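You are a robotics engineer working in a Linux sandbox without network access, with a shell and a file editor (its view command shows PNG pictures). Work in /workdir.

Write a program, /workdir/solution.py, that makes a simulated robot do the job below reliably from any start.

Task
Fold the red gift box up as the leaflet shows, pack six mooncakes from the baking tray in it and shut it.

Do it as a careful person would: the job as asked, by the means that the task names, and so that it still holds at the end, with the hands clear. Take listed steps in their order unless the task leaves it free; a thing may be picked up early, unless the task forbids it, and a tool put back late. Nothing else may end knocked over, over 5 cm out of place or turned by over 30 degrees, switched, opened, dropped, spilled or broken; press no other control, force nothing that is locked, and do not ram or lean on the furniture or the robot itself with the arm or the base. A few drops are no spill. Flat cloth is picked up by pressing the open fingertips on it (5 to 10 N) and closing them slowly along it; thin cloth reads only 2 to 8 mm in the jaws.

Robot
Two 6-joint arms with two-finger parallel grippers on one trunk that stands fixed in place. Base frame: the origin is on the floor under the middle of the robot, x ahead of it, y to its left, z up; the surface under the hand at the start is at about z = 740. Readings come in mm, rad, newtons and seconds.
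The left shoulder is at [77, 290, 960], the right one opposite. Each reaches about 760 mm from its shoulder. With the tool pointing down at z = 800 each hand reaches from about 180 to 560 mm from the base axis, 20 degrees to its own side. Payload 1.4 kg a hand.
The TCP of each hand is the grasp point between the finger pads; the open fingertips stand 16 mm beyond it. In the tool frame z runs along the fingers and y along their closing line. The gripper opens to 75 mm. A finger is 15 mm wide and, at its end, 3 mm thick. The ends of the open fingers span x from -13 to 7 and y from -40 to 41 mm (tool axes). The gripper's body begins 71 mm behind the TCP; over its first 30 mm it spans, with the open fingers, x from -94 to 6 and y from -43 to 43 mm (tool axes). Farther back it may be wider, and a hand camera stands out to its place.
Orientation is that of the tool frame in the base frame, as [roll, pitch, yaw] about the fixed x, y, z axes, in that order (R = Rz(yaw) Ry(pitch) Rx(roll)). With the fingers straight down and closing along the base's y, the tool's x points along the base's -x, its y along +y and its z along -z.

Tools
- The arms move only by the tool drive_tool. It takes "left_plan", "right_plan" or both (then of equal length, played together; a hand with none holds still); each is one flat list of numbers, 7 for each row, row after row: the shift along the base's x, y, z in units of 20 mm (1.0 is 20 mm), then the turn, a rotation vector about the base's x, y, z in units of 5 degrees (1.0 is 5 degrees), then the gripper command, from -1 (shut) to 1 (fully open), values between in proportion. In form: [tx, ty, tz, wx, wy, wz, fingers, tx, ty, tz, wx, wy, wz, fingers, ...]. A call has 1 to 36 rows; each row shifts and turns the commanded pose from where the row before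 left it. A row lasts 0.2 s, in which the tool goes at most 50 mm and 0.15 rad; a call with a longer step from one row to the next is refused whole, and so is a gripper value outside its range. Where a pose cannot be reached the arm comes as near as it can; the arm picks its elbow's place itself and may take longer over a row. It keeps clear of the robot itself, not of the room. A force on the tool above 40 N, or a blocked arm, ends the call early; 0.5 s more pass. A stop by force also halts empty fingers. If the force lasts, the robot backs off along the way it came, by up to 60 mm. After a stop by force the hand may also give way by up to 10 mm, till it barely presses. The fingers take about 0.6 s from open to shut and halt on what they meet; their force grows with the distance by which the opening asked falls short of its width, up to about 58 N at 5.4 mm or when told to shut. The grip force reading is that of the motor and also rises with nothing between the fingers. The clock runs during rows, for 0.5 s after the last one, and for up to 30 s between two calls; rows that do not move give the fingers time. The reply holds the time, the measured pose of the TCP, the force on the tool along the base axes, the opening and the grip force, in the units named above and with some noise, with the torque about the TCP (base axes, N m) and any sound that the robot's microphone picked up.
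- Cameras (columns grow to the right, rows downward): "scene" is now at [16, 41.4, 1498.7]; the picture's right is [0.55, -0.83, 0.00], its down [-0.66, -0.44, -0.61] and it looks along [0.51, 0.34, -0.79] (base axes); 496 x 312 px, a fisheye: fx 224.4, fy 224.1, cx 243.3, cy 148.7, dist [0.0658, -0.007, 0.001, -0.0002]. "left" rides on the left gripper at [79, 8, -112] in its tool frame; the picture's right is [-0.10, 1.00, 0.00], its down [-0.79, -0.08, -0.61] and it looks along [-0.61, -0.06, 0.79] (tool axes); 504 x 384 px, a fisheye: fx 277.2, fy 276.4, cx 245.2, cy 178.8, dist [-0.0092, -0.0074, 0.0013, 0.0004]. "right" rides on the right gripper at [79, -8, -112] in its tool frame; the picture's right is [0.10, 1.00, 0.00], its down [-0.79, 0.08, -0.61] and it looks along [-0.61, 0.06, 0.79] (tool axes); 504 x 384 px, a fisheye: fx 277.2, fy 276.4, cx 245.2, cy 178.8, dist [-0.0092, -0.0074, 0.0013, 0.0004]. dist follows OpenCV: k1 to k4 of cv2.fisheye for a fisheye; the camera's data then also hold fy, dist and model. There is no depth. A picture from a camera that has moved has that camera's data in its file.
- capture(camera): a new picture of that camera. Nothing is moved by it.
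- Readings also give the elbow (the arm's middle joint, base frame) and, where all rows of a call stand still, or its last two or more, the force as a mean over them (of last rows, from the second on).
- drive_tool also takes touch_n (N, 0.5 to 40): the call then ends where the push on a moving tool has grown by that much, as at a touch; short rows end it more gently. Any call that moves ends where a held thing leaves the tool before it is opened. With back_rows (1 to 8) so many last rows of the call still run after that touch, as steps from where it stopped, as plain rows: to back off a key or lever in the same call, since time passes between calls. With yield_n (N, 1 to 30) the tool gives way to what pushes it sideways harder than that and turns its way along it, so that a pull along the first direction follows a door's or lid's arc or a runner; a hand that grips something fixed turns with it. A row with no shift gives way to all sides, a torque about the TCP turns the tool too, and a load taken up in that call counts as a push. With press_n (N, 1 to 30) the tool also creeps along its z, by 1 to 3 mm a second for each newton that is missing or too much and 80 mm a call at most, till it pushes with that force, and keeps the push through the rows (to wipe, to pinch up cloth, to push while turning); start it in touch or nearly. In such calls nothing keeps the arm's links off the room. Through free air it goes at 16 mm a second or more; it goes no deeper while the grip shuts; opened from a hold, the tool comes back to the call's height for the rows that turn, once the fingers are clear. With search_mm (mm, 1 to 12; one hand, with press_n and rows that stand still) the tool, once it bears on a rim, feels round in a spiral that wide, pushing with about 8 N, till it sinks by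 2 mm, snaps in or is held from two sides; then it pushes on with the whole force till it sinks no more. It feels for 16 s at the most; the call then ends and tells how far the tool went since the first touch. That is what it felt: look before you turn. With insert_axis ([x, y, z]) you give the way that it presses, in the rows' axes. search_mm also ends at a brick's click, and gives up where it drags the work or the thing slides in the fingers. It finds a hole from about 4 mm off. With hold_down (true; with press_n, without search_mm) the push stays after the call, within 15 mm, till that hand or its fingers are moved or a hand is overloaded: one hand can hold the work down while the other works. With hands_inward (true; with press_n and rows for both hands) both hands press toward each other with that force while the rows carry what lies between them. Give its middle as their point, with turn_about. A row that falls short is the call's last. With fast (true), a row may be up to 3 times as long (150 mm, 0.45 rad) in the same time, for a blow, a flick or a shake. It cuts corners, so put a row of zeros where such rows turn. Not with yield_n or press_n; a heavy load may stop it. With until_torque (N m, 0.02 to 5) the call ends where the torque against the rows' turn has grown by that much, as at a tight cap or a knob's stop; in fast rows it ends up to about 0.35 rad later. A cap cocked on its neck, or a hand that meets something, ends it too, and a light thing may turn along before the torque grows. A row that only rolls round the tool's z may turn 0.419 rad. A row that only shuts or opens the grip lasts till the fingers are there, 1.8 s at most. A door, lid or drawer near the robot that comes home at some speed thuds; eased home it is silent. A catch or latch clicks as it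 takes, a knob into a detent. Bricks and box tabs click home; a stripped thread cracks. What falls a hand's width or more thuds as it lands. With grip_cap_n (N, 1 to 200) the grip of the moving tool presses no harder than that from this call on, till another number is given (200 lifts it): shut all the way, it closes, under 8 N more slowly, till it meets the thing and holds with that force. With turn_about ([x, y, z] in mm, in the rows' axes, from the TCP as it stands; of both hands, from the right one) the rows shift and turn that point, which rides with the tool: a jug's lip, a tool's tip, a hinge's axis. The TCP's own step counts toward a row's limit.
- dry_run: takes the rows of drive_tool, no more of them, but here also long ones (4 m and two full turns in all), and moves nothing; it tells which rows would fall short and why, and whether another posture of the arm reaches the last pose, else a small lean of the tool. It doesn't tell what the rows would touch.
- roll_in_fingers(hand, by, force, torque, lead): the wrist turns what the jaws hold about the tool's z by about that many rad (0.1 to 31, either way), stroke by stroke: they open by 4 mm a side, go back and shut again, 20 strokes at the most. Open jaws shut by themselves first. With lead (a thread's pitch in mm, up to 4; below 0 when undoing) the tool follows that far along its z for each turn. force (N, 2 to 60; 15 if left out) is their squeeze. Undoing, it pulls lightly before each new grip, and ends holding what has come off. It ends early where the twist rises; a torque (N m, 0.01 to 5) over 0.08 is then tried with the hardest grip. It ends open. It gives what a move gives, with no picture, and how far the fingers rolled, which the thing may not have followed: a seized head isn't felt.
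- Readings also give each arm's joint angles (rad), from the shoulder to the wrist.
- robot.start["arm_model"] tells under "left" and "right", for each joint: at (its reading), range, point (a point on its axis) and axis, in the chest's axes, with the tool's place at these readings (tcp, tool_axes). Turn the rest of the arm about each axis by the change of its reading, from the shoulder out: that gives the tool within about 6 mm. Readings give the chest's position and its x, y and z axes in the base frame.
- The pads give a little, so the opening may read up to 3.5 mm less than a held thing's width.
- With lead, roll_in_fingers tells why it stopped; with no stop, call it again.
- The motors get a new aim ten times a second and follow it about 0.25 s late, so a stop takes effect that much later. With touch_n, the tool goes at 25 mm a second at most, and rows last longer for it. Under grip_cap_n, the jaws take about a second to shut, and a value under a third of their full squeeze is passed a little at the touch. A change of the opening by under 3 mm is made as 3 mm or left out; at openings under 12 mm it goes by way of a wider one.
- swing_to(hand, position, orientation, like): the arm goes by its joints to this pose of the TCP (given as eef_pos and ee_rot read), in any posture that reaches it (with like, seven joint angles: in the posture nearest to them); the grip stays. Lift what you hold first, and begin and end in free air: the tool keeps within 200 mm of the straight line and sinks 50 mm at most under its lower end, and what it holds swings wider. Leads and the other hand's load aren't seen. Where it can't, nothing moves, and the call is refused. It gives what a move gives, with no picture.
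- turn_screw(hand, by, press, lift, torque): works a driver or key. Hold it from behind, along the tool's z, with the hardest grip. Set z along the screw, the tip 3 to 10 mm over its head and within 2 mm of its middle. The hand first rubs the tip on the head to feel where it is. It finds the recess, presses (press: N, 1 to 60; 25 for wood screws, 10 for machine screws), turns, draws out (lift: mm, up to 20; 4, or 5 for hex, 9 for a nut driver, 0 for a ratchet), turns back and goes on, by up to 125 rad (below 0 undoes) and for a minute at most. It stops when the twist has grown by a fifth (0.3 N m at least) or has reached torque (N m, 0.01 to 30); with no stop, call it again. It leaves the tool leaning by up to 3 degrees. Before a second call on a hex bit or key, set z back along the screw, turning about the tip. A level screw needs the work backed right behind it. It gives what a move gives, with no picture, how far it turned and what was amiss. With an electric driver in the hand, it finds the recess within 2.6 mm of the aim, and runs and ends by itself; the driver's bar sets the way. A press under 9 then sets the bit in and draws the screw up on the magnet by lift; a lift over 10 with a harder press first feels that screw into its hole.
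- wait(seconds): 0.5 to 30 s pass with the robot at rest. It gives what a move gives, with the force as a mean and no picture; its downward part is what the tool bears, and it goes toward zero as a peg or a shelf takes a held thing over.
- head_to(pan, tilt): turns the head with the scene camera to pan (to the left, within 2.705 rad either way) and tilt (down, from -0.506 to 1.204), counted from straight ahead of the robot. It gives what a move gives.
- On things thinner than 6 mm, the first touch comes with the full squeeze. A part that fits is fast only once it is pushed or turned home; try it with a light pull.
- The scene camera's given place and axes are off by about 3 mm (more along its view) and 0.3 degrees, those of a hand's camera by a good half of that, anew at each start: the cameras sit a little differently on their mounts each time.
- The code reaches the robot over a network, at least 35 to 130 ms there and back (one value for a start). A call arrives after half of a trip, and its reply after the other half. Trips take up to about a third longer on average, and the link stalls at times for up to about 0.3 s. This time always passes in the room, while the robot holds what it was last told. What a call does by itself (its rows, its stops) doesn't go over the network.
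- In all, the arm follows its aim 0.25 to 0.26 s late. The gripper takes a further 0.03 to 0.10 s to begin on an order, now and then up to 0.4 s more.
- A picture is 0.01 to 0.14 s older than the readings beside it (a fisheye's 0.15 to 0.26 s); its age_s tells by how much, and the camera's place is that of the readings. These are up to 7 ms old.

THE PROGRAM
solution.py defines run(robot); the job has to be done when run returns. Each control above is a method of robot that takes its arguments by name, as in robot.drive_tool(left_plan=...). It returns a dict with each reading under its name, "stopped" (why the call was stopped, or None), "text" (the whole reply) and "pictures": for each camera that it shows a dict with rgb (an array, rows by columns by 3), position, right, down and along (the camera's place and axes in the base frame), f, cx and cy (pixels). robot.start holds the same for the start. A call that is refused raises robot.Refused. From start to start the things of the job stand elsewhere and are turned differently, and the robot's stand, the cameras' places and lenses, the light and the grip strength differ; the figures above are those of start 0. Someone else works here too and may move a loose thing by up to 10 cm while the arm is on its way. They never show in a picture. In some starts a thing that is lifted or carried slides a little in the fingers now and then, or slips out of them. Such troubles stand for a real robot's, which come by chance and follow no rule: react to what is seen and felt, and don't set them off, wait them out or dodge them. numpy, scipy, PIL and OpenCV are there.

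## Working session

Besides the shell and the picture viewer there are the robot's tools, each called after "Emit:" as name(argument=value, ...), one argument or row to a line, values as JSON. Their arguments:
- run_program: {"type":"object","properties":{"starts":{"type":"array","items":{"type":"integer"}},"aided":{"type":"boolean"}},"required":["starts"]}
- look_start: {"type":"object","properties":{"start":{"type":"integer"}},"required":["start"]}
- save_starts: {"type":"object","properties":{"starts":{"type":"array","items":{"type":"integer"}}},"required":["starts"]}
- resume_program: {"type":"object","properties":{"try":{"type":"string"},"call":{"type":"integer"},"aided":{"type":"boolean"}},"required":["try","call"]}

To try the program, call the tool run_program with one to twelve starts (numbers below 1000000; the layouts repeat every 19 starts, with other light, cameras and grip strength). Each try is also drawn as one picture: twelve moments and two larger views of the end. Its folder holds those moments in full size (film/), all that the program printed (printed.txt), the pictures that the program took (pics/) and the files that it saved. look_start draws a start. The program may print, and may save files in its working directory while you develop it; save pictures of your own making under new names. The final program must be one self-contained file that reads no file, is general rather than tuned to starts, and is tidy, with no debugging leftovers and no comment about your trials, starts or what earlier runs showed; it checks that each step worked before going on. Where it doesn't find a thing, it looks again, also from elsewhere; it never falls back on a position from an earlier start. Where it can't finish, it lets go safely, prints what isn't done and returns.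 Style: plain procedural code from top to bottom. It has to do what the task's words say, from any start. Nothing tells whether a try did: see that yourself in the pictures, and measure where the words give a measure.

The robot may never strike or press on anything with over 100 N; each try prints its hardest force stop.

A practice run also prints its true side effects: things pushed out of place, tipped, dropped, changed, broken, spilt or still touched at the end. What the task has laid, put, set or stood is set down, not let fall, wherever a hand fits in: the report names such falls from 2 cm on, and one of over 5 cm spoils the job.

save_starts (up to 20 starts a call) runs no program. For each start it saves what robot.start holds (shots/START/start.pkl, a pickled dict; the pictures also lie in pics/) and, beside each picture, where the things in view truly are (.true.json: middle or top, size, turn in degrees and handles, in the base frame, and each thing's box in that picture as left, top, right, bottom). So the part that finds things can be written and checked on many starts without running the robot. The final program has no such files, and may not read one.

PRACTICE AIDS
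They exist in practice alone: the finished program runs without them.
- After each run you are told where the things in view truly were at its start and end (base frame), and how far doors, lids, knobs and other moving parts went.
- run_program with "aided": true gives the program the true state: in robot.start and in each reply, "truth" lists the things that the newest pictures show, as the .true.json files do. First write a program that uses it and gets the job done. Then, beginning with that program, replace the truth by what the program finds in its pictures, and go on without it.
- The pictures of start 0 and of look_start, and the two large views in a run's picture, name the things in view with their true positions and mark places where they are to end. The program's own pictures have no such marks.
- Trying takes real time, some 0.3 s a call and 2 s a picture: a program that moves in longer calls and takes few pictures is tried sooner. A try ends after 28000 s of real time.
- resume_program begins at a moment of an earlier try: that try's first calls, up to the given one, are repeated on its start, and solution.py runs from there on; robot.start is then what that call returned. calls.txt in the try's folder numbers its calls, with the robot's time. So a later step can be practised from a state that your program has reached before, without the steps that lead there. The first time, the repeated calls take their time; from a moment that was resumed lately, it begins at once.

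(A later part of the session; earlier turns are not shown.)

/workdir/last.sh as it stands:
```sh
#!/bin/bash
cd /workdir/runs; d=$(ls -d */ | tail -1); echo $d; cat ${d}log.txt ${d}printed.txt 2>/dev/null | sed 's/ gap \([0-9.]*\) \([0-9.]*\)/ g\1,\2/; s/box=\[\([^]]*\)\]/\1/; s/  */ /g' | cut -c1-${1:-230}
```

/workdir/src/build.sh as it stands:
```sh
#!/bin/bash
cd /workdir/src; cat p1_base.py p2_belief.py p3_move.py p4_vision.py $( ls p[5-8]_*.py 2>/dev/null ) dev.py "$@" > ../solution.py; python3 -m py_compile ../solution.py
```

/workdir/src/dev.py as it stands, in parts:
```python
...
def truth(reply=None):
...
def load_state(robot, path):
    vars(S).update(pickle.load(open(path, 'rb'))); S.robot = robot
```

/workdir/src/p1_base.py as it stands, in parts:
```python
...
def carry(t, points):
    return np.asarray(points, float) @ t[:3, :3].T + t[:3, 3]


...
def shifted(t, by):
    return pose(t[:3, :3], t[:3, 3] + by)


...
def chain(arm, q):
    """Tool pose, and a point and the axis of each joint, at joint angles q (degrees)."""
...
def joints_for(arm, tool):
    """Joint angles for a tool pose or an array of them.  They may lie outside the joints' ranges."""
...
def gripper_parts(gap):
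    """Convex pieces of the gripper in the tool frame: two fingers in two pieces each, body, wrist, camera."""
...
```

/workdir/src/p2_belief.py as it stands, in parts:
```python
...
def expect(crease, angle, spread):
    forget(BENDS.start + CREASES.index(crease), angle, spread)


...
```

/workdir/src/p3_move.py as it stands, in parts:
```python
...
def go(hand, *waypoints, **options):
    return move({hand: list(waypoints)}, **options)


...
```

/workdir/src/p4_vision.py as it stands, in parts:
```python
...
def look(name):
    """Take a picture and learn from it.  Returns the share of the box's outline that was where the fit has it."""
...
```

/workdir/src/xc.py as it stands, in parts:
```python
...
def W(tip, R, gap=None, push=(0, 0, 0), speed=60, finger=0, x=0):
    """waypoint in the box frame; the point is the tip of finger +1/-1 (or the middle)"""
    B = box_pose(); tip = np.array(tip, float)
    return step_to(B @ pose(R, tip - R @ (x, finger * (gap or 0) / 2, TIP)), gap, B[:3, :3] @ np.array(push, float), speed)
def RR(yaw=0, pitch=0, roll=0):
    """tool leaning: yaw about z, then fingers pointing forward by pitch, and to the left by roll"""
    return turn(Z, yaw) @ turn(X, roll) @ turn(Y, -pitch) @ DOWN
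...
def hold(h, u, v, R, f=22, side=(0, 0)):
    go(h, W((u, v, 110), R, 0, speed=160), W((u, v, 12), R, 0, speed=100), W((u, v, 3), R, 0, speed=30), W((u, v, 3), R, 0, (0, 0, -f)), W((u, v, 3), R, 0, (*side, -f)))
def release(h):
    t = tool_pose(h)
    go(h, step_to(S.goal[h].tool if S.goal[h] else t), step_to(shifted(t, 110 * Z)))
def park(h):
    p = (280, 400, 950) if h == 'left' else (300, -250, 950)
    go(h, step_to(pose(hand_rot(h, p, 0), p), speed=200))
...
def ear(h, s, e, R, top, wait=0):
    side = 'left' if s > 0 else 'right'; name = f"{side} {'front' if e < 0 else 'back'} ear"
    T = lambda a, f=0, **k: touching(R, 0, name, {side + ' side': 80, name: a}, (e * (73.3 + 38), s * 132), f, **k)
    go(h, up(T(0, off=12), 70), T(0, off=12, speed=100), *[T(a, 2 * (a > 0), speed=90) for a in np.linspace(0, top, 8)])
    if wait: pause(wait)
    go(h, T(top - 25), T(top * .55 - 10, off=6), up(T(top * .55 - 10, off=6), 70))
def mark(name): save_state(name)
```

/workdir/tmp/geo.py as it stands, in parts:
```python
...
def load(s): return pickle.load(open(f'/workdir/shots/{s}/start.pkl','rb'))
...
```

```bash
cd /workdir; ./last.sh 160; ls runs/032*/
```

```text
032_start3/
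#46 t=116 l tip [ -1.9 118.2 147.2] e [-1.9 -1.8 -2.8] F [-3.7 -0.4 -1.9] g0.0,39.0 | 357 170 742 8 0 ls=80 lbe=-1 lfe=-1 
#47 t=121 r tip [ -0.5 -60.5 4.7] e [-0.5 -0.5 1.7] F [-0.7 -0.7 16.8] g0.0,41.0 | 357 170 741 8 0 rs=80 rbe=-1 rfe=-1 ls=80 
#48 t=125 l tip [-91.6 102.7 42.4] e [-41.6 26.8 5.4] F [-7.3 2.7 2.5] g0.0,39.3 | 357 169 741 8 0 lfe=11 rs=80 ls=99 rbe=-1 rfe=-1 
#49 t=127 l tip [-116.1 87.1 104.9] e [-0.9 3.4 -0.7] F [-2. 1.7 -2.4] g0.0,39.4 | 355 167 741 10 0 rs=80 lfe=0 rbe=-1 rfe=-1 ls=80 
#50 t=132 l tip [33.3 95.2 32. ] e [-5.2 5. -2.4] F [ 5.4 -2.5 -1.3] g0.0,39.8 | 355 167 741 10 0 lbe=166 rs=80 ls=70 rbe=-1 rfe=-1 lfe=0 
#51 t=134 l tip [ 92.3 73. 105.2] e [-1.7 0.8 -2.4] F [-0.7 1.2 -1.6] g0.0,39.1 | 355 167 741 10 0 rs=80 lbe=84 rbe=-1 rfe=-1 ls=69 
#52 t=137 r tip [ -3.7 -64.3 110.9] e [-2. -2.3 -3.9] F [ 0.4 0.2 -1. ] g0.0,40.4 | 355 167 742 10 0 lbe=84 rs=80 ls=69 rfe=-1 rbe=-1 
#53 t=138 r tip [ -3.5 -117.8 146.8] e [-3.5 2.2 -3.2] F [ 3.2 4.2 -0.4] g0.0,40.9 | 355 167 742 10 0 lbe=84 rs=80 ls=69 rfe=-1 rbe=-1 
#54 t=142 l tip [-0.4 60.2 3.2] e [-0.4 0.2 0.2] F [-0.2 0.5 19.8] g0.0,39.2 | 355 169 741 10 0 ls=71 lbe=83 lfe=0 rs=80 rfe=-1 
#55 t=146 r tip [ -86.8 -108.4 36.3] e [-35.7 -33.7 -0.9] F [-6.8 -2.5 3.3] g0.0,40.9 | 357 168 741 10 0 rfe=12 ls=71 lbe=83 rs=98 lfe=0 
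#56 t=148 r tip [-102.8 -86.2 102.8] e [ 6.4 -5. -3.2] F [ 0.3 -0.1 -1.7] g0.0,40.7 | 357 168 741 10 0 ls=71 lbe=83 rfe=1 lfe=0 rs=80 
Traceback (most recent call last):
 File "solution.py", line 873, in run
 ear('right', -1, -1, RR(10, 10, 10), 140); ear('right', -1, 1, RR(10, 15, 12), 150, 10)
 ~~~^^^^^^^^^^^^^^^^^^^^^^^^^^^^^^^^^^^^^^^^^
 File "solution.py", line 862, in ear
 go(h, up(T(0, off=12), 70), T(0, off=12, speed=100), *[T(a, 2 * (a > 0), speed=90) for a in np.linspace(0, top, 8)])
 ~~^^^^^^^^^^^^^^^^^^^^^^^^^^^^^^^^^^^^^^^^^^^^^^^^^^^^^^^^^^^^^^^^^^^^^^^^^^^^^^^^^^^^^^^^^^^^^^^^^^^^^^^^^^^^^^^^^^
 File "solution.py", line 428, in go
 return move({hand: list(waypoints)}, **options)
 File "solution.py", line 421, in move
 rows = {hand: rows_through(hand, path, counts) for hand, path in paths.items()}
 ~~~~~~~~~~~~^^^^^^^^^^^^^^^^^^^^
 File "solution.py", line 374, in rows_through
 raise Failed(f"the {hand} hand cannot reach {np.round(point.tool[:3, 3])} {q}")
<run_path>.Failed: the right hand cannot reach [474. 93. 790.] [42.1 81.9 13. 63.2 85.6 21.8]
calls.txt
film
film.png
log.txt
pics
printed.txt
solution.py
```

```bash
cd /workdir/src; sed -i 's/(e \* (73.3 + 38), s \* 132)/(e * (73.3 + 46), s * 123)/' xc.py; cat > x6.py <<'E'
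def run(robot):
    load_state(robot, '/workdir/runs/031_start3/state_sides.pkl')
    go('left', W((0, 120, 150), RR(-20, 0, -10), 0))
    hold('right', 0, -60, RR(10, 10, 10), 15)
    ear('left', 1, -1, RR(0, 0, -28), 140); ear('left', 1, 1, RR(0, 0, -28), 160)
    release('right'); go('right', W((0, -120, 150), RR(10, 10, 10), 0))
    hold('left', 0, 60, RR(-20, 0, -15), 15)
    ear('right', -1, -1, RR(0, 5, 28), 140); ear('right', -1, 1, RR(0, 20, 28), 150, 10)
    release('left'); park('right'); park('left')
    for k, v in truth().items():
        if k != 'box': expect(k, v, 3)
    look('scene')
    go('left', W((-10, 0, 130), RR(-30, 5, 0), 75)); look('left')
    mark('ears')
E
./build.sh xc.py x6.py
```

```text
(no output)
```

Emit:
resume_program(
  try="031_start3",
  call=45,
  aided=true,
)

```text
start 3: the program ran to its end; ended at 176 s after 20 calls; force stops 0; side effects: none; picture: runs/033_start3/film.png
truly, at the start (base frame, mm): red gift box middle [357.0, 171.0, 741.0], turned -82.0 degrees; mooncake middle [305.0, -79.0, 756.0], turned 96.0 degrees; red gift box inside top [359.0, 171.0, 743.0], turned -82.0 degrees; mooncake middle [394.0, -149.0, 756.0], turned 147.0 degrees; mooncake middle [464.0, -61.0, 756.0], turned 164.0 degrees; mooncake middle [473.0, -140.0, 756.0], turned -179.0 degrees; mooncake middle [385.0, -70.0, 756.0], turned 130.0 degrees; mooncake middle [314.0, -158.0, 756.0], turned 113.0 degrees; red gift box front wall middle [257.0, 156.0, 741.0], turned to -0.0 degrees (shut 90.0, open 0.0); red gift box wall top middle [229.0, 152.0, 741.0], turned to -0.0 degrees (shut 90.0, open 0.0); red gift box inner wall middle [202.0, 148.0, 741.0], turned to -0.0 degrees (shut 90.0, open 0.0); red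 gift box right front ear middle [274.0, 31.0, 741.0], turned to -0.0 degrees (shut 90.0, open 0.0); red gift box right side middle [375.0, 46.0, 741.0], turned to 0.0 degrees (shut 90.0, open 0.0); red gift box back wall middle [457.0, 186.0, 741.0], turned to -0.0 degrees (shut 90.0, open 0.0); red gift box left front ear middle [237.0, 281.0, 741.0], turned to -0.0 degrees (shut 90.0, open 0.0); red gift box left side middle [339.0, 296.0, 741.0], turned to 0.0 degrees (shut 90.0, open 0.0)
truly, at the end (base frame, mm): red gift box middle [363.0, 172.0, 742.0], turned -79.0 degrees; mooncake middle [305.0, -79.0, 756.0], turned 96.0 degrees; red gift box inside top [365.0, 172.0, 743.0], turned -79.0 degrees; mooncake middle [394.0, -149.0, 756.0], turned 147.0 degrees; mooncake middle [464.0, -61.0, 756.0], turned 164.0 degrees; mooncake middle [473.0, -140.0, 756.0], turned -179.0 degrees; mooncake middle [385.0, -70.0, 756.0], turned 130.0 degrees; mooncake middle [314.0, -158.0, 756.0], turned 113.0 degrees; red gift box right side middle [384.0, 65.0, 765.0], turned to 72.4 degrees (shut 90.0, open 0.0); red gift box left side middle [343.0, 278.0, 765.0], turned to 73.9 degrees (shut 90.0, open 0.0); red gift box left back ear middle [424.0, 267.0, 773.0], turned to 80.9 degrees (shut 90.0, open 0.0); red gift box front wall middle [264.0, 153.0, 742.0], turned to 0.0 degrees (shut 90.0, open 0.0); red gift box right front ear middle [283.0, 50.0, 766.0], turned to 8.8 degrees (shut 90.0, open 0.0); red gift box back wall middle [463.0, 191.0, 741.0], turned to -0.0 degrees (shut 90.0, open 0.0); red gift box wall top middle [237.0, 147.0, 742.0], turned to 0.8 degrees (shut 90.0, open 0.0); red gift box left front ear middle [242.0, 259.0, 765.0], turned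 to -1.2 degrees (shut 90.0, open 0.0)
truly, parts that move: red gift box front wall turns from 90 (shut) to 0 (open) degrees: -0 at the start, -0 to -0 on the way, 0 at the end; red gift box wall top turns from 90 (shut) to 0 (open) degrees: -0 at the start, -0 to 0.8 on the way, 0.8 at the end; red gift box inner wall turns from 90 (shut) to 0 (open) degrees: -0 at the start, -0 to -0 on the way, -0 at the end; red gift box right front ear turns from 90 (shut) to 0 (open) degrees: -0 at the start, -1.1 to 24.8 on the way, 8.8 at the end; red gift box right side turns from 90 (shut) to 0 (open) degrees: 0 at the start, 0 to 94.3 on the way, 72.4 at the end; red gift box back wall turns from 90 (shut) to 0 (open) degrees: -0 at the start, -0 to -0 on the way, -0 at the end; red gift box left front ear turns from 90 (shut) to 0 (open) degrees: -0 at the start, -1.2 to -0 on the way, -1.2 at the end; red gift box left side turns from 90 (shut) to 0 (open) degrees: 0 at the start, 0 to 80.1 on the way, 73.9 at the end
```

```bash
cd /workdir; ./last.sh 160; ls runs/033*/
```

```text
033_start3/
#46 t=116 l tip [ -1.4 118.3 148.1] e [-1.4 -1.7 -1.9] F [-4.8 -0.3 -1.6] g0.0,39.2 | 357 170 742 8 0 ls=80 lbe=-1 lfe=-1 
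#47 t=121 r tip [ -0.8 -60.5 5.1] e [-0.8 -0.5 2.1] F [ 0.9 1.2 18.1] g0.0,41.4 | 357 170 741 8 0 rs=80 rbe=-1 rfe=-1 ls=80 
#48 t=122 l tip [-107.8 120.7 95.9] e 0 F [ 1.3 -0.4 -0.6] g0.0,39.5 | 357 170 741 8 0 rs=80 lfe=-1 rbe=-1 rfe=-1 ls=80 ["left hand out of reach, approached as 
#49 t=126 l tip [-117.1 75. 77.8] e 0 F [-0.2 -0.3 -2.1] g0.0,39.1 | 357 170 741 8 0 rs=80 lfe=-1 rbe=-1 rfe=-1 ["left hand out of reach, approached as far as t
#50 t=131 l tip [36.9 79.1 29.4] e [1.4 4.2 1.4] F [ 3.5 -0.7 0.6] g0.0,39.8 | 357 170 741 8 0 lbe=160 rs=80 ls=80 rbe=-1 rfe=-1 lfe=-1 
#51 t=133 l tip [ 98.9 62. 102.7] e [ 2.6 -1.7 2.7] F [-0.1 -0.5 -1.7] g0.0,39.4 | 357 170 741 8 0 rs=80 lbe=81 rbe=-1 rfe=-1 ls=74 
#52 t=136 r tip [ -2.4 -62.4 112.1] e [-1.1 -2.2 -2.9] F [-2.1 -2.4 -1.7] g0.0,40.6 | 357 170 742 8 0 lbe=81 rs=80 ls=74 rfe=-1 rbe=-1 
#53 t=137 r tip [ -5.7 -118.2 145.9] e [-5.7 1.8 -4.1] F [2.7 2.8 0.3] g0.0,40.9 | 357 170 742 8 0 lbe=81 rs=80 ls=74 rfe=-1 rbe=-1 
#54 t=141 l tip [ 3.2 60.8 3.6] e [3.2 0.8 0.6] F [-0.1 -0.3 16.2] g0.0,39.6 | 357 170 741 8 0 ls=74 lbe=81 lfe=-1 rs=80 rfe=-1 
#55 t=143 r tip [-119.6 -122.2 28.6] e 0 F [-0. -0.3 1.1] g0.0,40.6 | 357 170 741 8 0 rfe=-1 ls=74 lbe=81 lfe=-1 rs=80 ["right hand out of reach, approached as 
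#56 t=146 r tip [-113.5 -83.5 17.7] e 0 F [ 5.1 0.5 -2.1] g0.0,40.6 | 357 171 741 8 0 rfe=25 ls=74 lbe=81 top=1 rs=94 lfe=-1 ["right hand out of reach, approach
#57 t=151 r tip [ 30.3 -64.7 22.4] e [-12.7 1.6 -7.1] F [ 3.1 2.3 -1.7] g0.0,41.0 | 364 172 741 11 0 rs=72 ls=74 lbe=81 rbe=-1 lfe=-1 rfe=9 
wait 364 172 741 11 0 rs=72 ls=74 lbe=81 rbe=-1 lfe=-1 rfe=9
#59 t=164 r tip [107.6 -53.3 104.9] e [ 0.8 14.8 5.7] F [ 0.4 1.4 -1.3] g0.0,41.1 | 364 172 741 11 0 ls=74 lbe=81 rbe=-1 lfe=-1 rs=72 top=1 
#60 t=166 l tip [ 11. 59.4 115.5] e [ 4.3 -2.2 1.8] F [-0.7 0.4 -1.6] g0.0,38.9 | 363 172 742 11 0 rbe=-1 ls=74 lbe=81 rs=72 lfe=-1 
#61 t=169 r tip [-116.7 -392.9 203.6] e [-0.9 15. 9.6] F [3.7 2.2 1.6] g0.0,40.9 | 363 172 742 11 0 ls=74 lbe=81 lfe=-1 top=1 rs=72 
#62 t=171 l tip [-39.2 235.3 198.3] e [ 4.8 -3.2 4.3] F [ 1.4 0.2 -0.6] g0.0,39.1 | 363 172 742 11 0 ls=74 lfe=-1 lbe=81 top=1 
#63 look scene n=271 ok=0.52 chi=11 box [357.6 169.8 8.1] cam [-0.3 0.1 0.1 -0. -0. 0. ] front=6 top=4 inner=3 ls=77 lfe=3 lbe=81 rs=82 | 363 172 742 11 0 ls=74
#64 t=176 l tip [ -5.6 -0.5 133. ] e [ 4.4 -0.5 3. ] F [ 0.9 -0.8 0.5] g75.1,0.1 | 363 172 742 11 0 rs=72 ls=74 lbe=81 rfe=9 top=1 lfe=-1 
#65 look left n=135 ok=0.27 chi=9 box [357.9 170.2 8.1] cam [-0.8 1. -0.9 0. 0.4 0. ] front=6 top=4 inner=3 ls=77 lfe=3 lbe=80 lw=3 rs=81 | 363 172 742 11 0 rs=
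STATE ears after call 65
calls.txt
film
film.png
log.txt
pics
printed.txt
solution.py
state_ears.pkl
v063_scene.jpg
v065_left.jpg
```

```bash
cd /workdir/tmp; cat > dry2.py <<'E'
import pickle,re,sys
from scipy.optimize import least_squares
exec(open('/workdir/src/p1_base.py').read())
np.set_printoptions(precision=0,suppress=True,linewidth=200)
out,arm,aim=pickle.load(open('dry.pkl','rb'))
def cloud(gap):
    t=np.linspace(0,1,5)[:,None,None,None]; r=[]
    for p in gripper_parts(gap): r.append(np.unique((p[:,None]*t+p[None]*(1-t)).reshape(-1,3).round(1),axis=0))
    return r
C=cloud(75); lab=np.concatenate([[i]*len(c) for i,c in enumerate(C)]); C=np.vstack(C)
def first(t):
    m=[(int(a),b) for a,b in re.findall(r'row (\d+): ([^;)]*)',t) if int(a)>2]
    return (m[0][0]-1,m[0][1]) if m else (None,'')
D=[]
for P,t in out[:70]:
    k,why=first(t)
    if k is None: continue
    a,b=P['left'][k-1],P['left'][k]; T=shifted(a,(b-a)[:3,3]/2)
    D.append((carry(T,C),chain(arm['left'],joints_for(arm['left'],T))[1]))
def seg(p,a,b):
    t=np.clip((p-a)@(b-a)/((b-a)@(b-a)),0,1); return np.linalg.norm(p-a-t[:,None]*(b-a),axis=1)
def dists(x,p,j):
    d=np.c_[p[:,0]-x[0],x[1]-p[:,2],p[:,2]-x[2]]
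    plate=np.linalg.norm(np.maximum(d,0),axis=1)+np.minimum(d.max(1),0)-x[3]
    base=seg(p,np.array([60,300,860.]),np.array([60,300,x[5]]))-x[4]
    up=seg(p,j[1],j[2])-x[6]
    return np.array([plate,base,up])
f=lambda x:np.array([dists(x,p,j).min() for p,j in D])
r=least_squares(f,[140,810,850,10,60,950,45],loss='soft_l1',f_scale=4); print(r.x); e=f(r.x)
for (p,j),v in sorted(zip(D,e),key=lambda z:z[1]):
    d=dists(r.x,p,j); a,b=np.unravel_index(d.argmin(),d.shape)
    if abs(v)>5: print(round(v),'pbu'[a],lab[b],p[b],C[b])
print(np.percentile(e,[0,10,50,90,100]))
C0=np.vstack(cloud(0)); lab0=np.concatenate([[i]*len(c) for i,c in enumerate(cloud(0))]); res=[]
from scipy.spatial import cKDTree
for P,t in out[70:]:
    k,why=first(t)
    if k is None or 'other' not in why: continue
    a,b=P['left'][k-1],P['left'][k]; T=shifted(a,(b-a)[:3,3]/2); U=P['right'][0]
    d,i=cKDTree(carry(U,C0)).query(carry(T,C)); m=d.argmin()
    jl=chain(arm['left'],joints_for(arm['left'],T))[1]; jr=chain(arm['right'],joints_for(arm['right'],U))[1]
    l=min(min(seg(carry(T,C),jr[i],jr[i+1]).min(),seg(carry(U,C0),jl[i],jl[i+1]).min()) for i in (2,3))
    res.append((round(d[m]),int(lab[m]),int(lab0[i[m]]),round(l)))
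print(sorted(res))
E
python3 dry2.py | cut -c1-1500
```

```text
[ 298.  732.  972. -119.  -44.  950.   45.]
-12 u 6 [ 75. 335. 943.] [  98.  -22. -135.]
-11 u 5 [106. 294. 979.] [ -10.  -34. -148.]
8 u 1 [129. 321. 952.] [-11.  60. -50.]
10 p 4 [183. 103. 841.] [-69. -43. -95.]
14 u 1 [ 78. 224. 962.] [  6.  60. -65.]
[-12.  -1.  -0.   3.  14.]
[(1, 1, 3, 73), (1, 2, 3, 76), (1, 3, 3, 61), (1, 3, 3, 72), (1, 4, 1, 70), (1, 4, 5, 19), (2, 1, 1, 73), (2, 1, 5, 35), (2, 2, 1, 43), (2, 3, 4, 18), (2, 3, 4, 43), (2, 3, 6, 43), (2, 4, 4, 78), (2, 4, 5, 66), (2, 6, 5, 44), (2, 6, 6, 80), (3, 1, 4, 26), (3, 2, 4, 62), (3, 3, 1, 68), (3, 3, 6, 74), (3, 4, 5, 57), (3, 6, 4, 70), (3, 6, 5, 36), (3, 6, 6, 26), (4, 6, 5, 51), (7, 3, 1, 81), (7, 3, 4, 61), (8, 4, 4, 82), (9, 4, 4, 77), (10, 3, 4, 74), (12, 3, 4, 78), (12, 5, 4, 56), (13, 4, 4, 84), (15, 4, 4, 87), (17, 6, 4, 75), (18, 1, 4, 92), (20, 1, 4, 81), (25, 6, 4, 79), (26, 1, 4, 85), (30, 5, 6, 73), (34, 4, 4, 99), (35, 3, 6, 76), (47, 4, 5, 92), (48, 6, 4, 94), (54, 6, 5, 92), (58, 3, 5, 93), (65, 4, 4, 118)]
```

```bash
cd /workdir; python3 - <<'E'
import json,glob,collections
c=collections.Counter()
for s in range(19):
    for f in glob.glob(f'shots/{s}/pics/*.true.json'):
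        d=json.load(open(f)); d=d if isinstance(d,list) else d.get('things',d)
        for t in d: c[t['name']]+=1
print(c)
d=json.load(open('shots/3/pics/000_scene.true.json'))
for t in d:
    if 'tray' in t['name'] or t['name']=='mooncake' or t['name']=='red gift box': print(t); 
E
cat tmp/geo.py | head -30
```

```text
Counter({'mooncake': 342, 'red gift box': 57, 'red gift box inside': 57, 'red gift box inner wall': 57, 'red gift box right front ear': 57, 'red gift box front wall': 54, 'red gift box wall top': 54, 'red gift box right side': 51, 'red gift box back wall': 45, 'red gift box left side': 42, 'red gift box left front ear': 30, 'red gift box right back ear': 27, 'baking tray': 21, 'red gift box left back ear': 9, 'yellow t-shirt': 3, 'red gift box lid': 3, 'red gift box right lid wing': 3})
import numpy as np, cv2, json, pickle
from scipy.spatial.transform import Rotation as Rot
def axes(c): return np.array([c['right'],c['down'],c['along']],float)
def project(c,P):
    q=(np.asarray(P,float)-np.array(c['position']))@axes(c).T
    r=np.hypot(q[...,0],q[...,1])+1e-9
    th=np.arctan2(r,q[...,2]); k=c['dist']
    d=th*(1+k[0]*th**2+k[1]*th**4+k[2]*th**6+k[3]*th**8)
    return np.stack([c['cx']+c['f']*d*q[...,0]/r,c['cy']+c['fy']*d*q[...,1]/r],-1)
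def rays(c,uv):
    uv=np.asarray(uv,float)
    x=(uv[...,0]-c['cx'])/c['f'];y=(uv[...,1]-c['cy'])/c['fy']
    d=np.hypot(x,y)+1e-9;th=d.copy();k=c['dist']
    for _ in range(12): th=d/(1+k[0]*th**2+k[1]*th**4+k[2]*th**6+k[3]*th**8)
    return np.stack([np.sin(th)*x/d,np.sin(th)*y/d,np.cos(th)],-1)@axes(c)
def onplane(c,uv,z):
    r=rays(c,uv);p=np.array(c['position'])
    return p+r*((z-p[2])/r[...,2])[...,None]
def tri(obs):
    A=np.zeros((3,3));b=np.zeros(3)
    for c,uv in obs:
        r=rays(c,uv);M=np.eye(3)-np.outer(r,r);A+=M;b+=M@np.array(c['position'])
    return np.linalg.solve(A,b)
def load(s): return pickle.load(open(f'/workdir/shots/{s}/start.pkl','rb'))
def loadpic(path):
    c=json.load(open(path[:-4]+'.json')); c['rgb']=cv2.imread(path)[:,:,::-1].copy(); return c
def warp(c,P):
    uv=project(c,P).astype(np.float32)
    return cv2.remap(c['rgb'],uv[...,0],uv[...,1],cv2.INTER_CUBIC)Traceback (most recent call last):
  File "<stdin>", line 10, in <module>
TypeError: string indices must be integers, not 'str'
```

```bash
cd /workdir; ls; ls src; wc -l src/*.py; cat src/build.sh; cat src/p1_base.py
```

```text
__pycache__
last.sh
pics
runs
shots
solution.py
src
start0
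tmp
build.sh
dev.py
p1_base.py
p2_belief.py
p3_move.py
p4_vision.py
x1.py
x2.py
x3.py
x4.py
x5.py
x6.py
x7.py
xc.py
   45 src/dev.py
  231 src/p1_base.py
   99 src/p2_belief.py
  121 src/p3_move.py
  271 src/p4_vision.py
   29 src/x1.py
   14 src/x2.py
   23 src/x3.py
   11 src/x4.py
   27 src/x5.py
   14 src/x6.py
   23 src/x7.py
   98 src/xc.py
 1006 total
#!/bin/bash
cd /workdir/src; cat p1_base.py p2_belief.py p3_move.py p4_vision.py $( ls p[5-8]_*.py 2>/dev/null ) dev.py "$@" > ../solution.py; python3 -m py_compile ../solution.py
"""Fold the red gift box, pack six mooncakes from the tray in it and shut it.

Lengths are in mm.  The box frame has its origin on the table under the middle of the box's
floor, u (x) toward the lid, v (y) to the left and z up.  Poses are 4 x 4 matrices.
"""
from types import SimpleNamespace

import cv2
import numpy as np
from scipy.ndimage import gaussian_filter, map_coordinates
from scipy.spatial.transform import Rotation

HANDS = ("left", "right")
TABLE = 740.0
X, Y, Z = np.eye(3)


class Failed(Exception):
    """A step did not work out and cannot be repaired."""


# ---------------------------------------------------------------- geometry

def unit(v):
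    v = np.asarray(v, float)
    return v / (np.linalg.norm(v, axis=-1, keepdims=True) + 1e-12)


def turn(axis, degrees):
    """Rotation matrix about a unit axis."""
    x, y, z = axis
    k = np.array([[0, -z, y], [z, 0, -x], [-y, x, 0]])
    a = np.radians(degrees)
    return np.eye(3) + np.sin(a) * k + (1 - np.cos(a)) * k @ k


def from_rotvec(w):
    """Rotation matrix of a rotation vector given in degrees."""
    return turn(unit(w), np.linalg.norm(w))


def to_rotvec(rot):
    """Rotation vector of a matrix, in degrees."""
    s = np.array([rot[2, 1] - rot[1, 2], rot[0, 2] - rot[2, 0], rot[1, 0] - rot[0, 1]]) / 2
    c = (np.trace(rot) - 1) / 2
    if c < -0.9:
        return Rotation.from_matrix(rot).as_rotvec(degrees=True)
    return unit(s) * np.degrees(np.arctan2(np.linalg.norm(s), c))


def pose(rot=np.eye(3), place=(0, 0, 0)):
    t = np.eye(4)
    t[:3, :3], t[:3, 3] = rot, place
    return t


def inverse(t):
    return pose(t[:3, :3].T, -t[:3, :3].T @ t[:3, 3])


def carry(t, points):
    return np.asarray(points, float) @ t[:3, :3].T + t[:3, 3]


def about(point, axis, degrees):
    """The motion that turns about the line through a point."""
    rot = turn(axis, degrees)
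    return pose(rot, point - rot @ point)


def shifted(t, by):
    return pose(t[:3, :3], t[:3, 3] + by)


def nudged(t, step):
    """Shift a pose by step[:3] and turn it about its own origin by step[3:]."""
    return pose(from_rotvec(step[3:]) @ t[:3, :3], t[:3, 3] + step[:3])


def difference(a, b):
    """The step that nudges pose b into pose a."""
    return np.r_[a[:3, 3] - b[:3, 3], to_rotvec(a[:3, :3] @ b[:3, :3].T)]


# ---------------------------------------------------------------- the arms

JOINTS = [0, 1, 3, 4, 5, 6]
TIP = 16.0
DOWN = np.diag([-1.0, 1.0, -1.0])
SHOULDER, UPPER_ARM, FOREARM, CRANK, WRIST, HAND, HAND_SIDE = 20.0, 264.0, 245.0, 60.0, 74.0, 166.3, 44.0


def arm_from(hand, model, chest):
    """An arm with all its joints at zero: a point and the axis of each joint, and the tool's pose."""
    s = 1 if hand == "left" else -1
    base = np.array([*model["point"][0][:2], model["point"][1][2]]) + chest
    links = [0 * X, SHOULDER * X, UPPER_ARM * Z, FOREARM * Z - CRANK * X, WRIST * Z, 0 * X]
    points = base + np.cumsum(links, 0)
    return SimpleNamespace(side=s, base=base, range=np.degrees(model["range"])[JOINTS], points=points,
                           axes=np.array([-s * Z, Y, Y, Y, -s * X, Y]),
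                           tool=pose(turn(X, 90 * s), points[5] + (HAND_SIDE, -s * HAND, 0)))


def chain(arm, q):
    """Tool pose, and a point and the axis of each joint, at joint angles q (degrees)."""
    rot, shift = np.eye(3), np.zeros(3)
    points, axes = np.empty((6, 3)), np.empty((6, 3))
    for i in range(6):
        points[i], axes[i] = rot @ arm.points[i] + shift, rot @ arm.axes[i]
        rot = rot @ turn(arm.axes[i], q[i])
        shift = points[i] - rot @ arm.points[i]
    return pose(rot, shift) @ arm.tool, points, axes


def joints_for(arm, tool):
    """Joint angles for a tool pose or an array of them.  They may lie outside the joints' ranges."""
    x, z = tool[..., :3, 0], tool[..., :3, 2]
    wrist = tool[..., :3, 3] - HAND * z - HAND_SIDE * x - arm.base
    out = unit(wrist * (1, 1, 0))
    pitch = np.arctan2((z * out).sum(-1), z[..., 2]) % (2 * np.pi)
    swing = np.arccos(np.clip(-arm.side * (z * np.cross(Z, out)).sum(-1), -1, 1))
    up = np.cos(pitch)[..., None] * out - np.sin(pitch)[..., None] * Z
    roll = np.arctan2(-arm.side * (np.cross(up, x) * z).sum(-1), (up * x).sum(-1))
    ahead, high = (wrist * out).sum(-1) - SHOULDER - WRIST * np.sin(pitch), wrist[..., 2] - WRIST * np.cos(pitch)
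    fore = np.hypot(FOREARM, CRANK)
    c = (ahead ** 2 + high ** 2 - UPPER_ARM ** 2 - fore ** 2) / (2 * UPPER_ARM * fore)
    bend = np.arccos(np.clip(c, -1, 1)) - np.maximum(c - 1, 0)
    shoulder = np.arctan2(ahead, high) - np.arctan2(fore * np.sin(bend), UPPER_ARM + fore * np.cos(bend))
    elbow = bend + np.arctan2(CRANK, FOREARM)
    pan = -arm.side * np.arctan2(out[..., 1], out[..., 0])
    return np.degrees(np.stack([pan, shoulder, elbow, pitch - shoulder - elbow, swing, roll], -1))


def slack(arm, q):
    """By how many degrees the joints stay off their stops, and the elbow off a stretched arm."""
    low = np.maximum(arm.range[:, 0], (-180, -180, 25, -180, 10, -180))
    high = np.minimum(arm.range[:, 1], (180, 180, 180, 180, 170, 180))
    return np.minimum(q - low, high - q).min(-1)


def weight_on_joints(tool, points, axes):
    """Rough torque of the arm's own weight about each joint, N m."""
    centres = [(points[1] + points[2]) / 2, (points[2] + points[3]) / 2, points[4], (points[5] + tool[:3, 3]) / 2]
    torque = np.zeros(6)
    for centre, mass, last in zip(centres, (1.4, 1.0, 0.8, 0.8), (2, 3, 4, 6)):
        arm = centre - points[:last]
        torque[:last] -= 9.81e-3 * mass * (axes[:last, 0] * arm[:, 1] - axes[:last, 1] * arm[:, 0])
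    return torque


# What an arm's readings hide: joint offsets, sag, play, an offset of the tool, an offset of the
# whole arm, the seat of the camera, and a remainder that changes from pose to pose.
OFFSET, SAG, PLAY, TOOL, STAND, SEAT, REST = (slice(6 * i, 6 * i + 6) for i in range(7))
ARM_SPREAD = np.r_[1.2, 1, 1.5, 2, 1.2, 2,  0, 0.06, 0.12, 0.5, 0.5, 0.5,  [0.08] * 6,  3, 3, 4, 0.3, 0.3, 0.8,
                   3, 3, 3, 0.3, 0.5, 0.3,  1.5, 1.5, 1.5, 0.2, 0.2, 0.2,  0.7, 0.7, 0.5, 0.12, 0.12, 0.12]
ARM_USUAL = np.zeros(42)
ARM_USUAL[SAG] = 0, 0.06, 0.05, 0.5, 0.6, 0.6


def true_tool(arm, q, read, sense, hidden):
    """Where the tool really is when it reads so, its joints having last turned in this sense."""
    tool, points, axes = chain(arm, q)
    bent = chain(arm, q + hidden[OFFSET] + hidden[SAG] * weight_on_joints(tool, points, axes) + hidden[PLAY] * sense)[0]
    real = nudged(read, difference(bent, tool)) @ nudged(np.eye(4), hidden[TOOL])
    middle = np.array([350, 130, TABLE])
    real = shifted(nudged(np.eye(4), hidden[STAND]) @ shifted(real, -middle), middle)
    return nudged(real, hidden[REST])


def gripper_parts(gap):
    """Convex pieces of the gripper in the tool frame: two fingers in two pieces each, body, wrist, camera."""
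    def slab(x0, x1, y0, y1, z):
        return [(x, y, z) for x in (x0, x1) for y in (y0, y1)]
    parts = []
    for s in (1, -1):
        y = s * gap / 2
        knuckle = slab(-28, 6, y, y + s * 7, -13)
        parts.append(slab(-6, 6, y, y + s * 2, TIP) + knuckle)
        parts.append(knuckle + slab(-62, 6, y, y + s * 22, -50) + slab(-94, 6, y, y + s * 23, -70))
    parts.append(slab(-94, 6, -43, 43, -62) + slab(-94, 6, -43, 43, -95))
    parts.append(slab(-78, -10, -34, 34, -95) + slab(-78, -10, -34, 34, -200))
    parts.append(slab(64, 98, -22, 22, -100) + slab(64, 98, -22, 22, -135) + slab(-15, -10, -6, 6, -130))
    return [np.array(p, float) for p in parts]


# ---------------------------------------------------------------- the box

CARD = 3.0


def both_ways(half):
    return half + [(u, -v) for u, v in half[::-1]]


def blank_panels():
    """Each panel of the flat blank: its parent, a point and the axis of its crease, its outline."""
    panels = {
        "floor": (None, (0, 0), Y, both_ways([(-76.5, 101.5), (76.5, 101.5)])),
        "front": ("floor", (-76.5, 0), Y, both_ways([(-125.5, 103), (-76.5, 103)])),
        "top": ("front", (-125.5, 0), Y, both_ways([(-132.4, 99), (-125.5, 99)])),
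        "inner": ("top", (-132.4, 0), Y, both_ways([(-179, 38.5), (-182, 39.5), (-182, 71), (-179, 73), (-179, 96.3), (-132.4, 99)])),
        "back": ("floor", (76.5, 0), -Y, both_ways([(76.5, 102), (125.7, 102)])),
        "lid": ("back", (125.7, 0), -Y, both_ways([(125.7, 97), (270, 97)])),
        "flap": ("lid", (270, 0), -Y, both_ways([(270, 91.8), (311, 81)])),
    }
    for name, s in (("left", 1), ("right", -1)):
        sided = {
            "side": ("floor", (0, 101.5), s * X, [(-73.3, 101.5), (-73.3, 151.2), (73.3, 151.2), (73.3, 101.5)]),
            "front ear": (name + " side", (-73.3, 127), Y, [(-73.3, 105), (-132.3, 105), (-132.3, 139.5), (-110, 149.2), (-73.3, 149.2)]),
            "back ear": (name + " side", (73.3, 127), -Y, [(73.3, 105), (73.3, 149.2), (108, 149.2), (130.4, 139.5), (130.4, 105)]),
            "wing": ("lid", (198, 97), s * X, [(132.5, 97), (133.5, 102), (139.4, 110.7), (147.5, 120.2), (162, 130.4),
                                               (178.7, 138.6), (247.4, 138.6), (263.5, 97)]),
        }
        for part, (parent, (u, v), axis, outline) in sided.items():
            panels[f"{name} {part}"] = (parent, (u, s * v), axis, [(a, s * b) for a, b in outline][::s])
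    return {name: SimpleNamespace(parent=parent, pivot=np.array([*pivot, CARD / 2]), axis=axis, outline=np.array(outline, float))
            for name, (parent, pivot, axis, outline) in panels.items()}


PANELS = blank_panels()
CREASES = list(PANELS)[1:]


def panel_poses(angles):
    """For each panel, the motion from the flat blank to its place, with creases bent by these angles."""
    poses = {"floor": np.eye(4)}
    for name in CREASES:
        p = PANELS[name]
        poses[name] = poses[p.parent] @ about(p.pivot, p.axis, angles.get(name, 0.0))
    return poses
```

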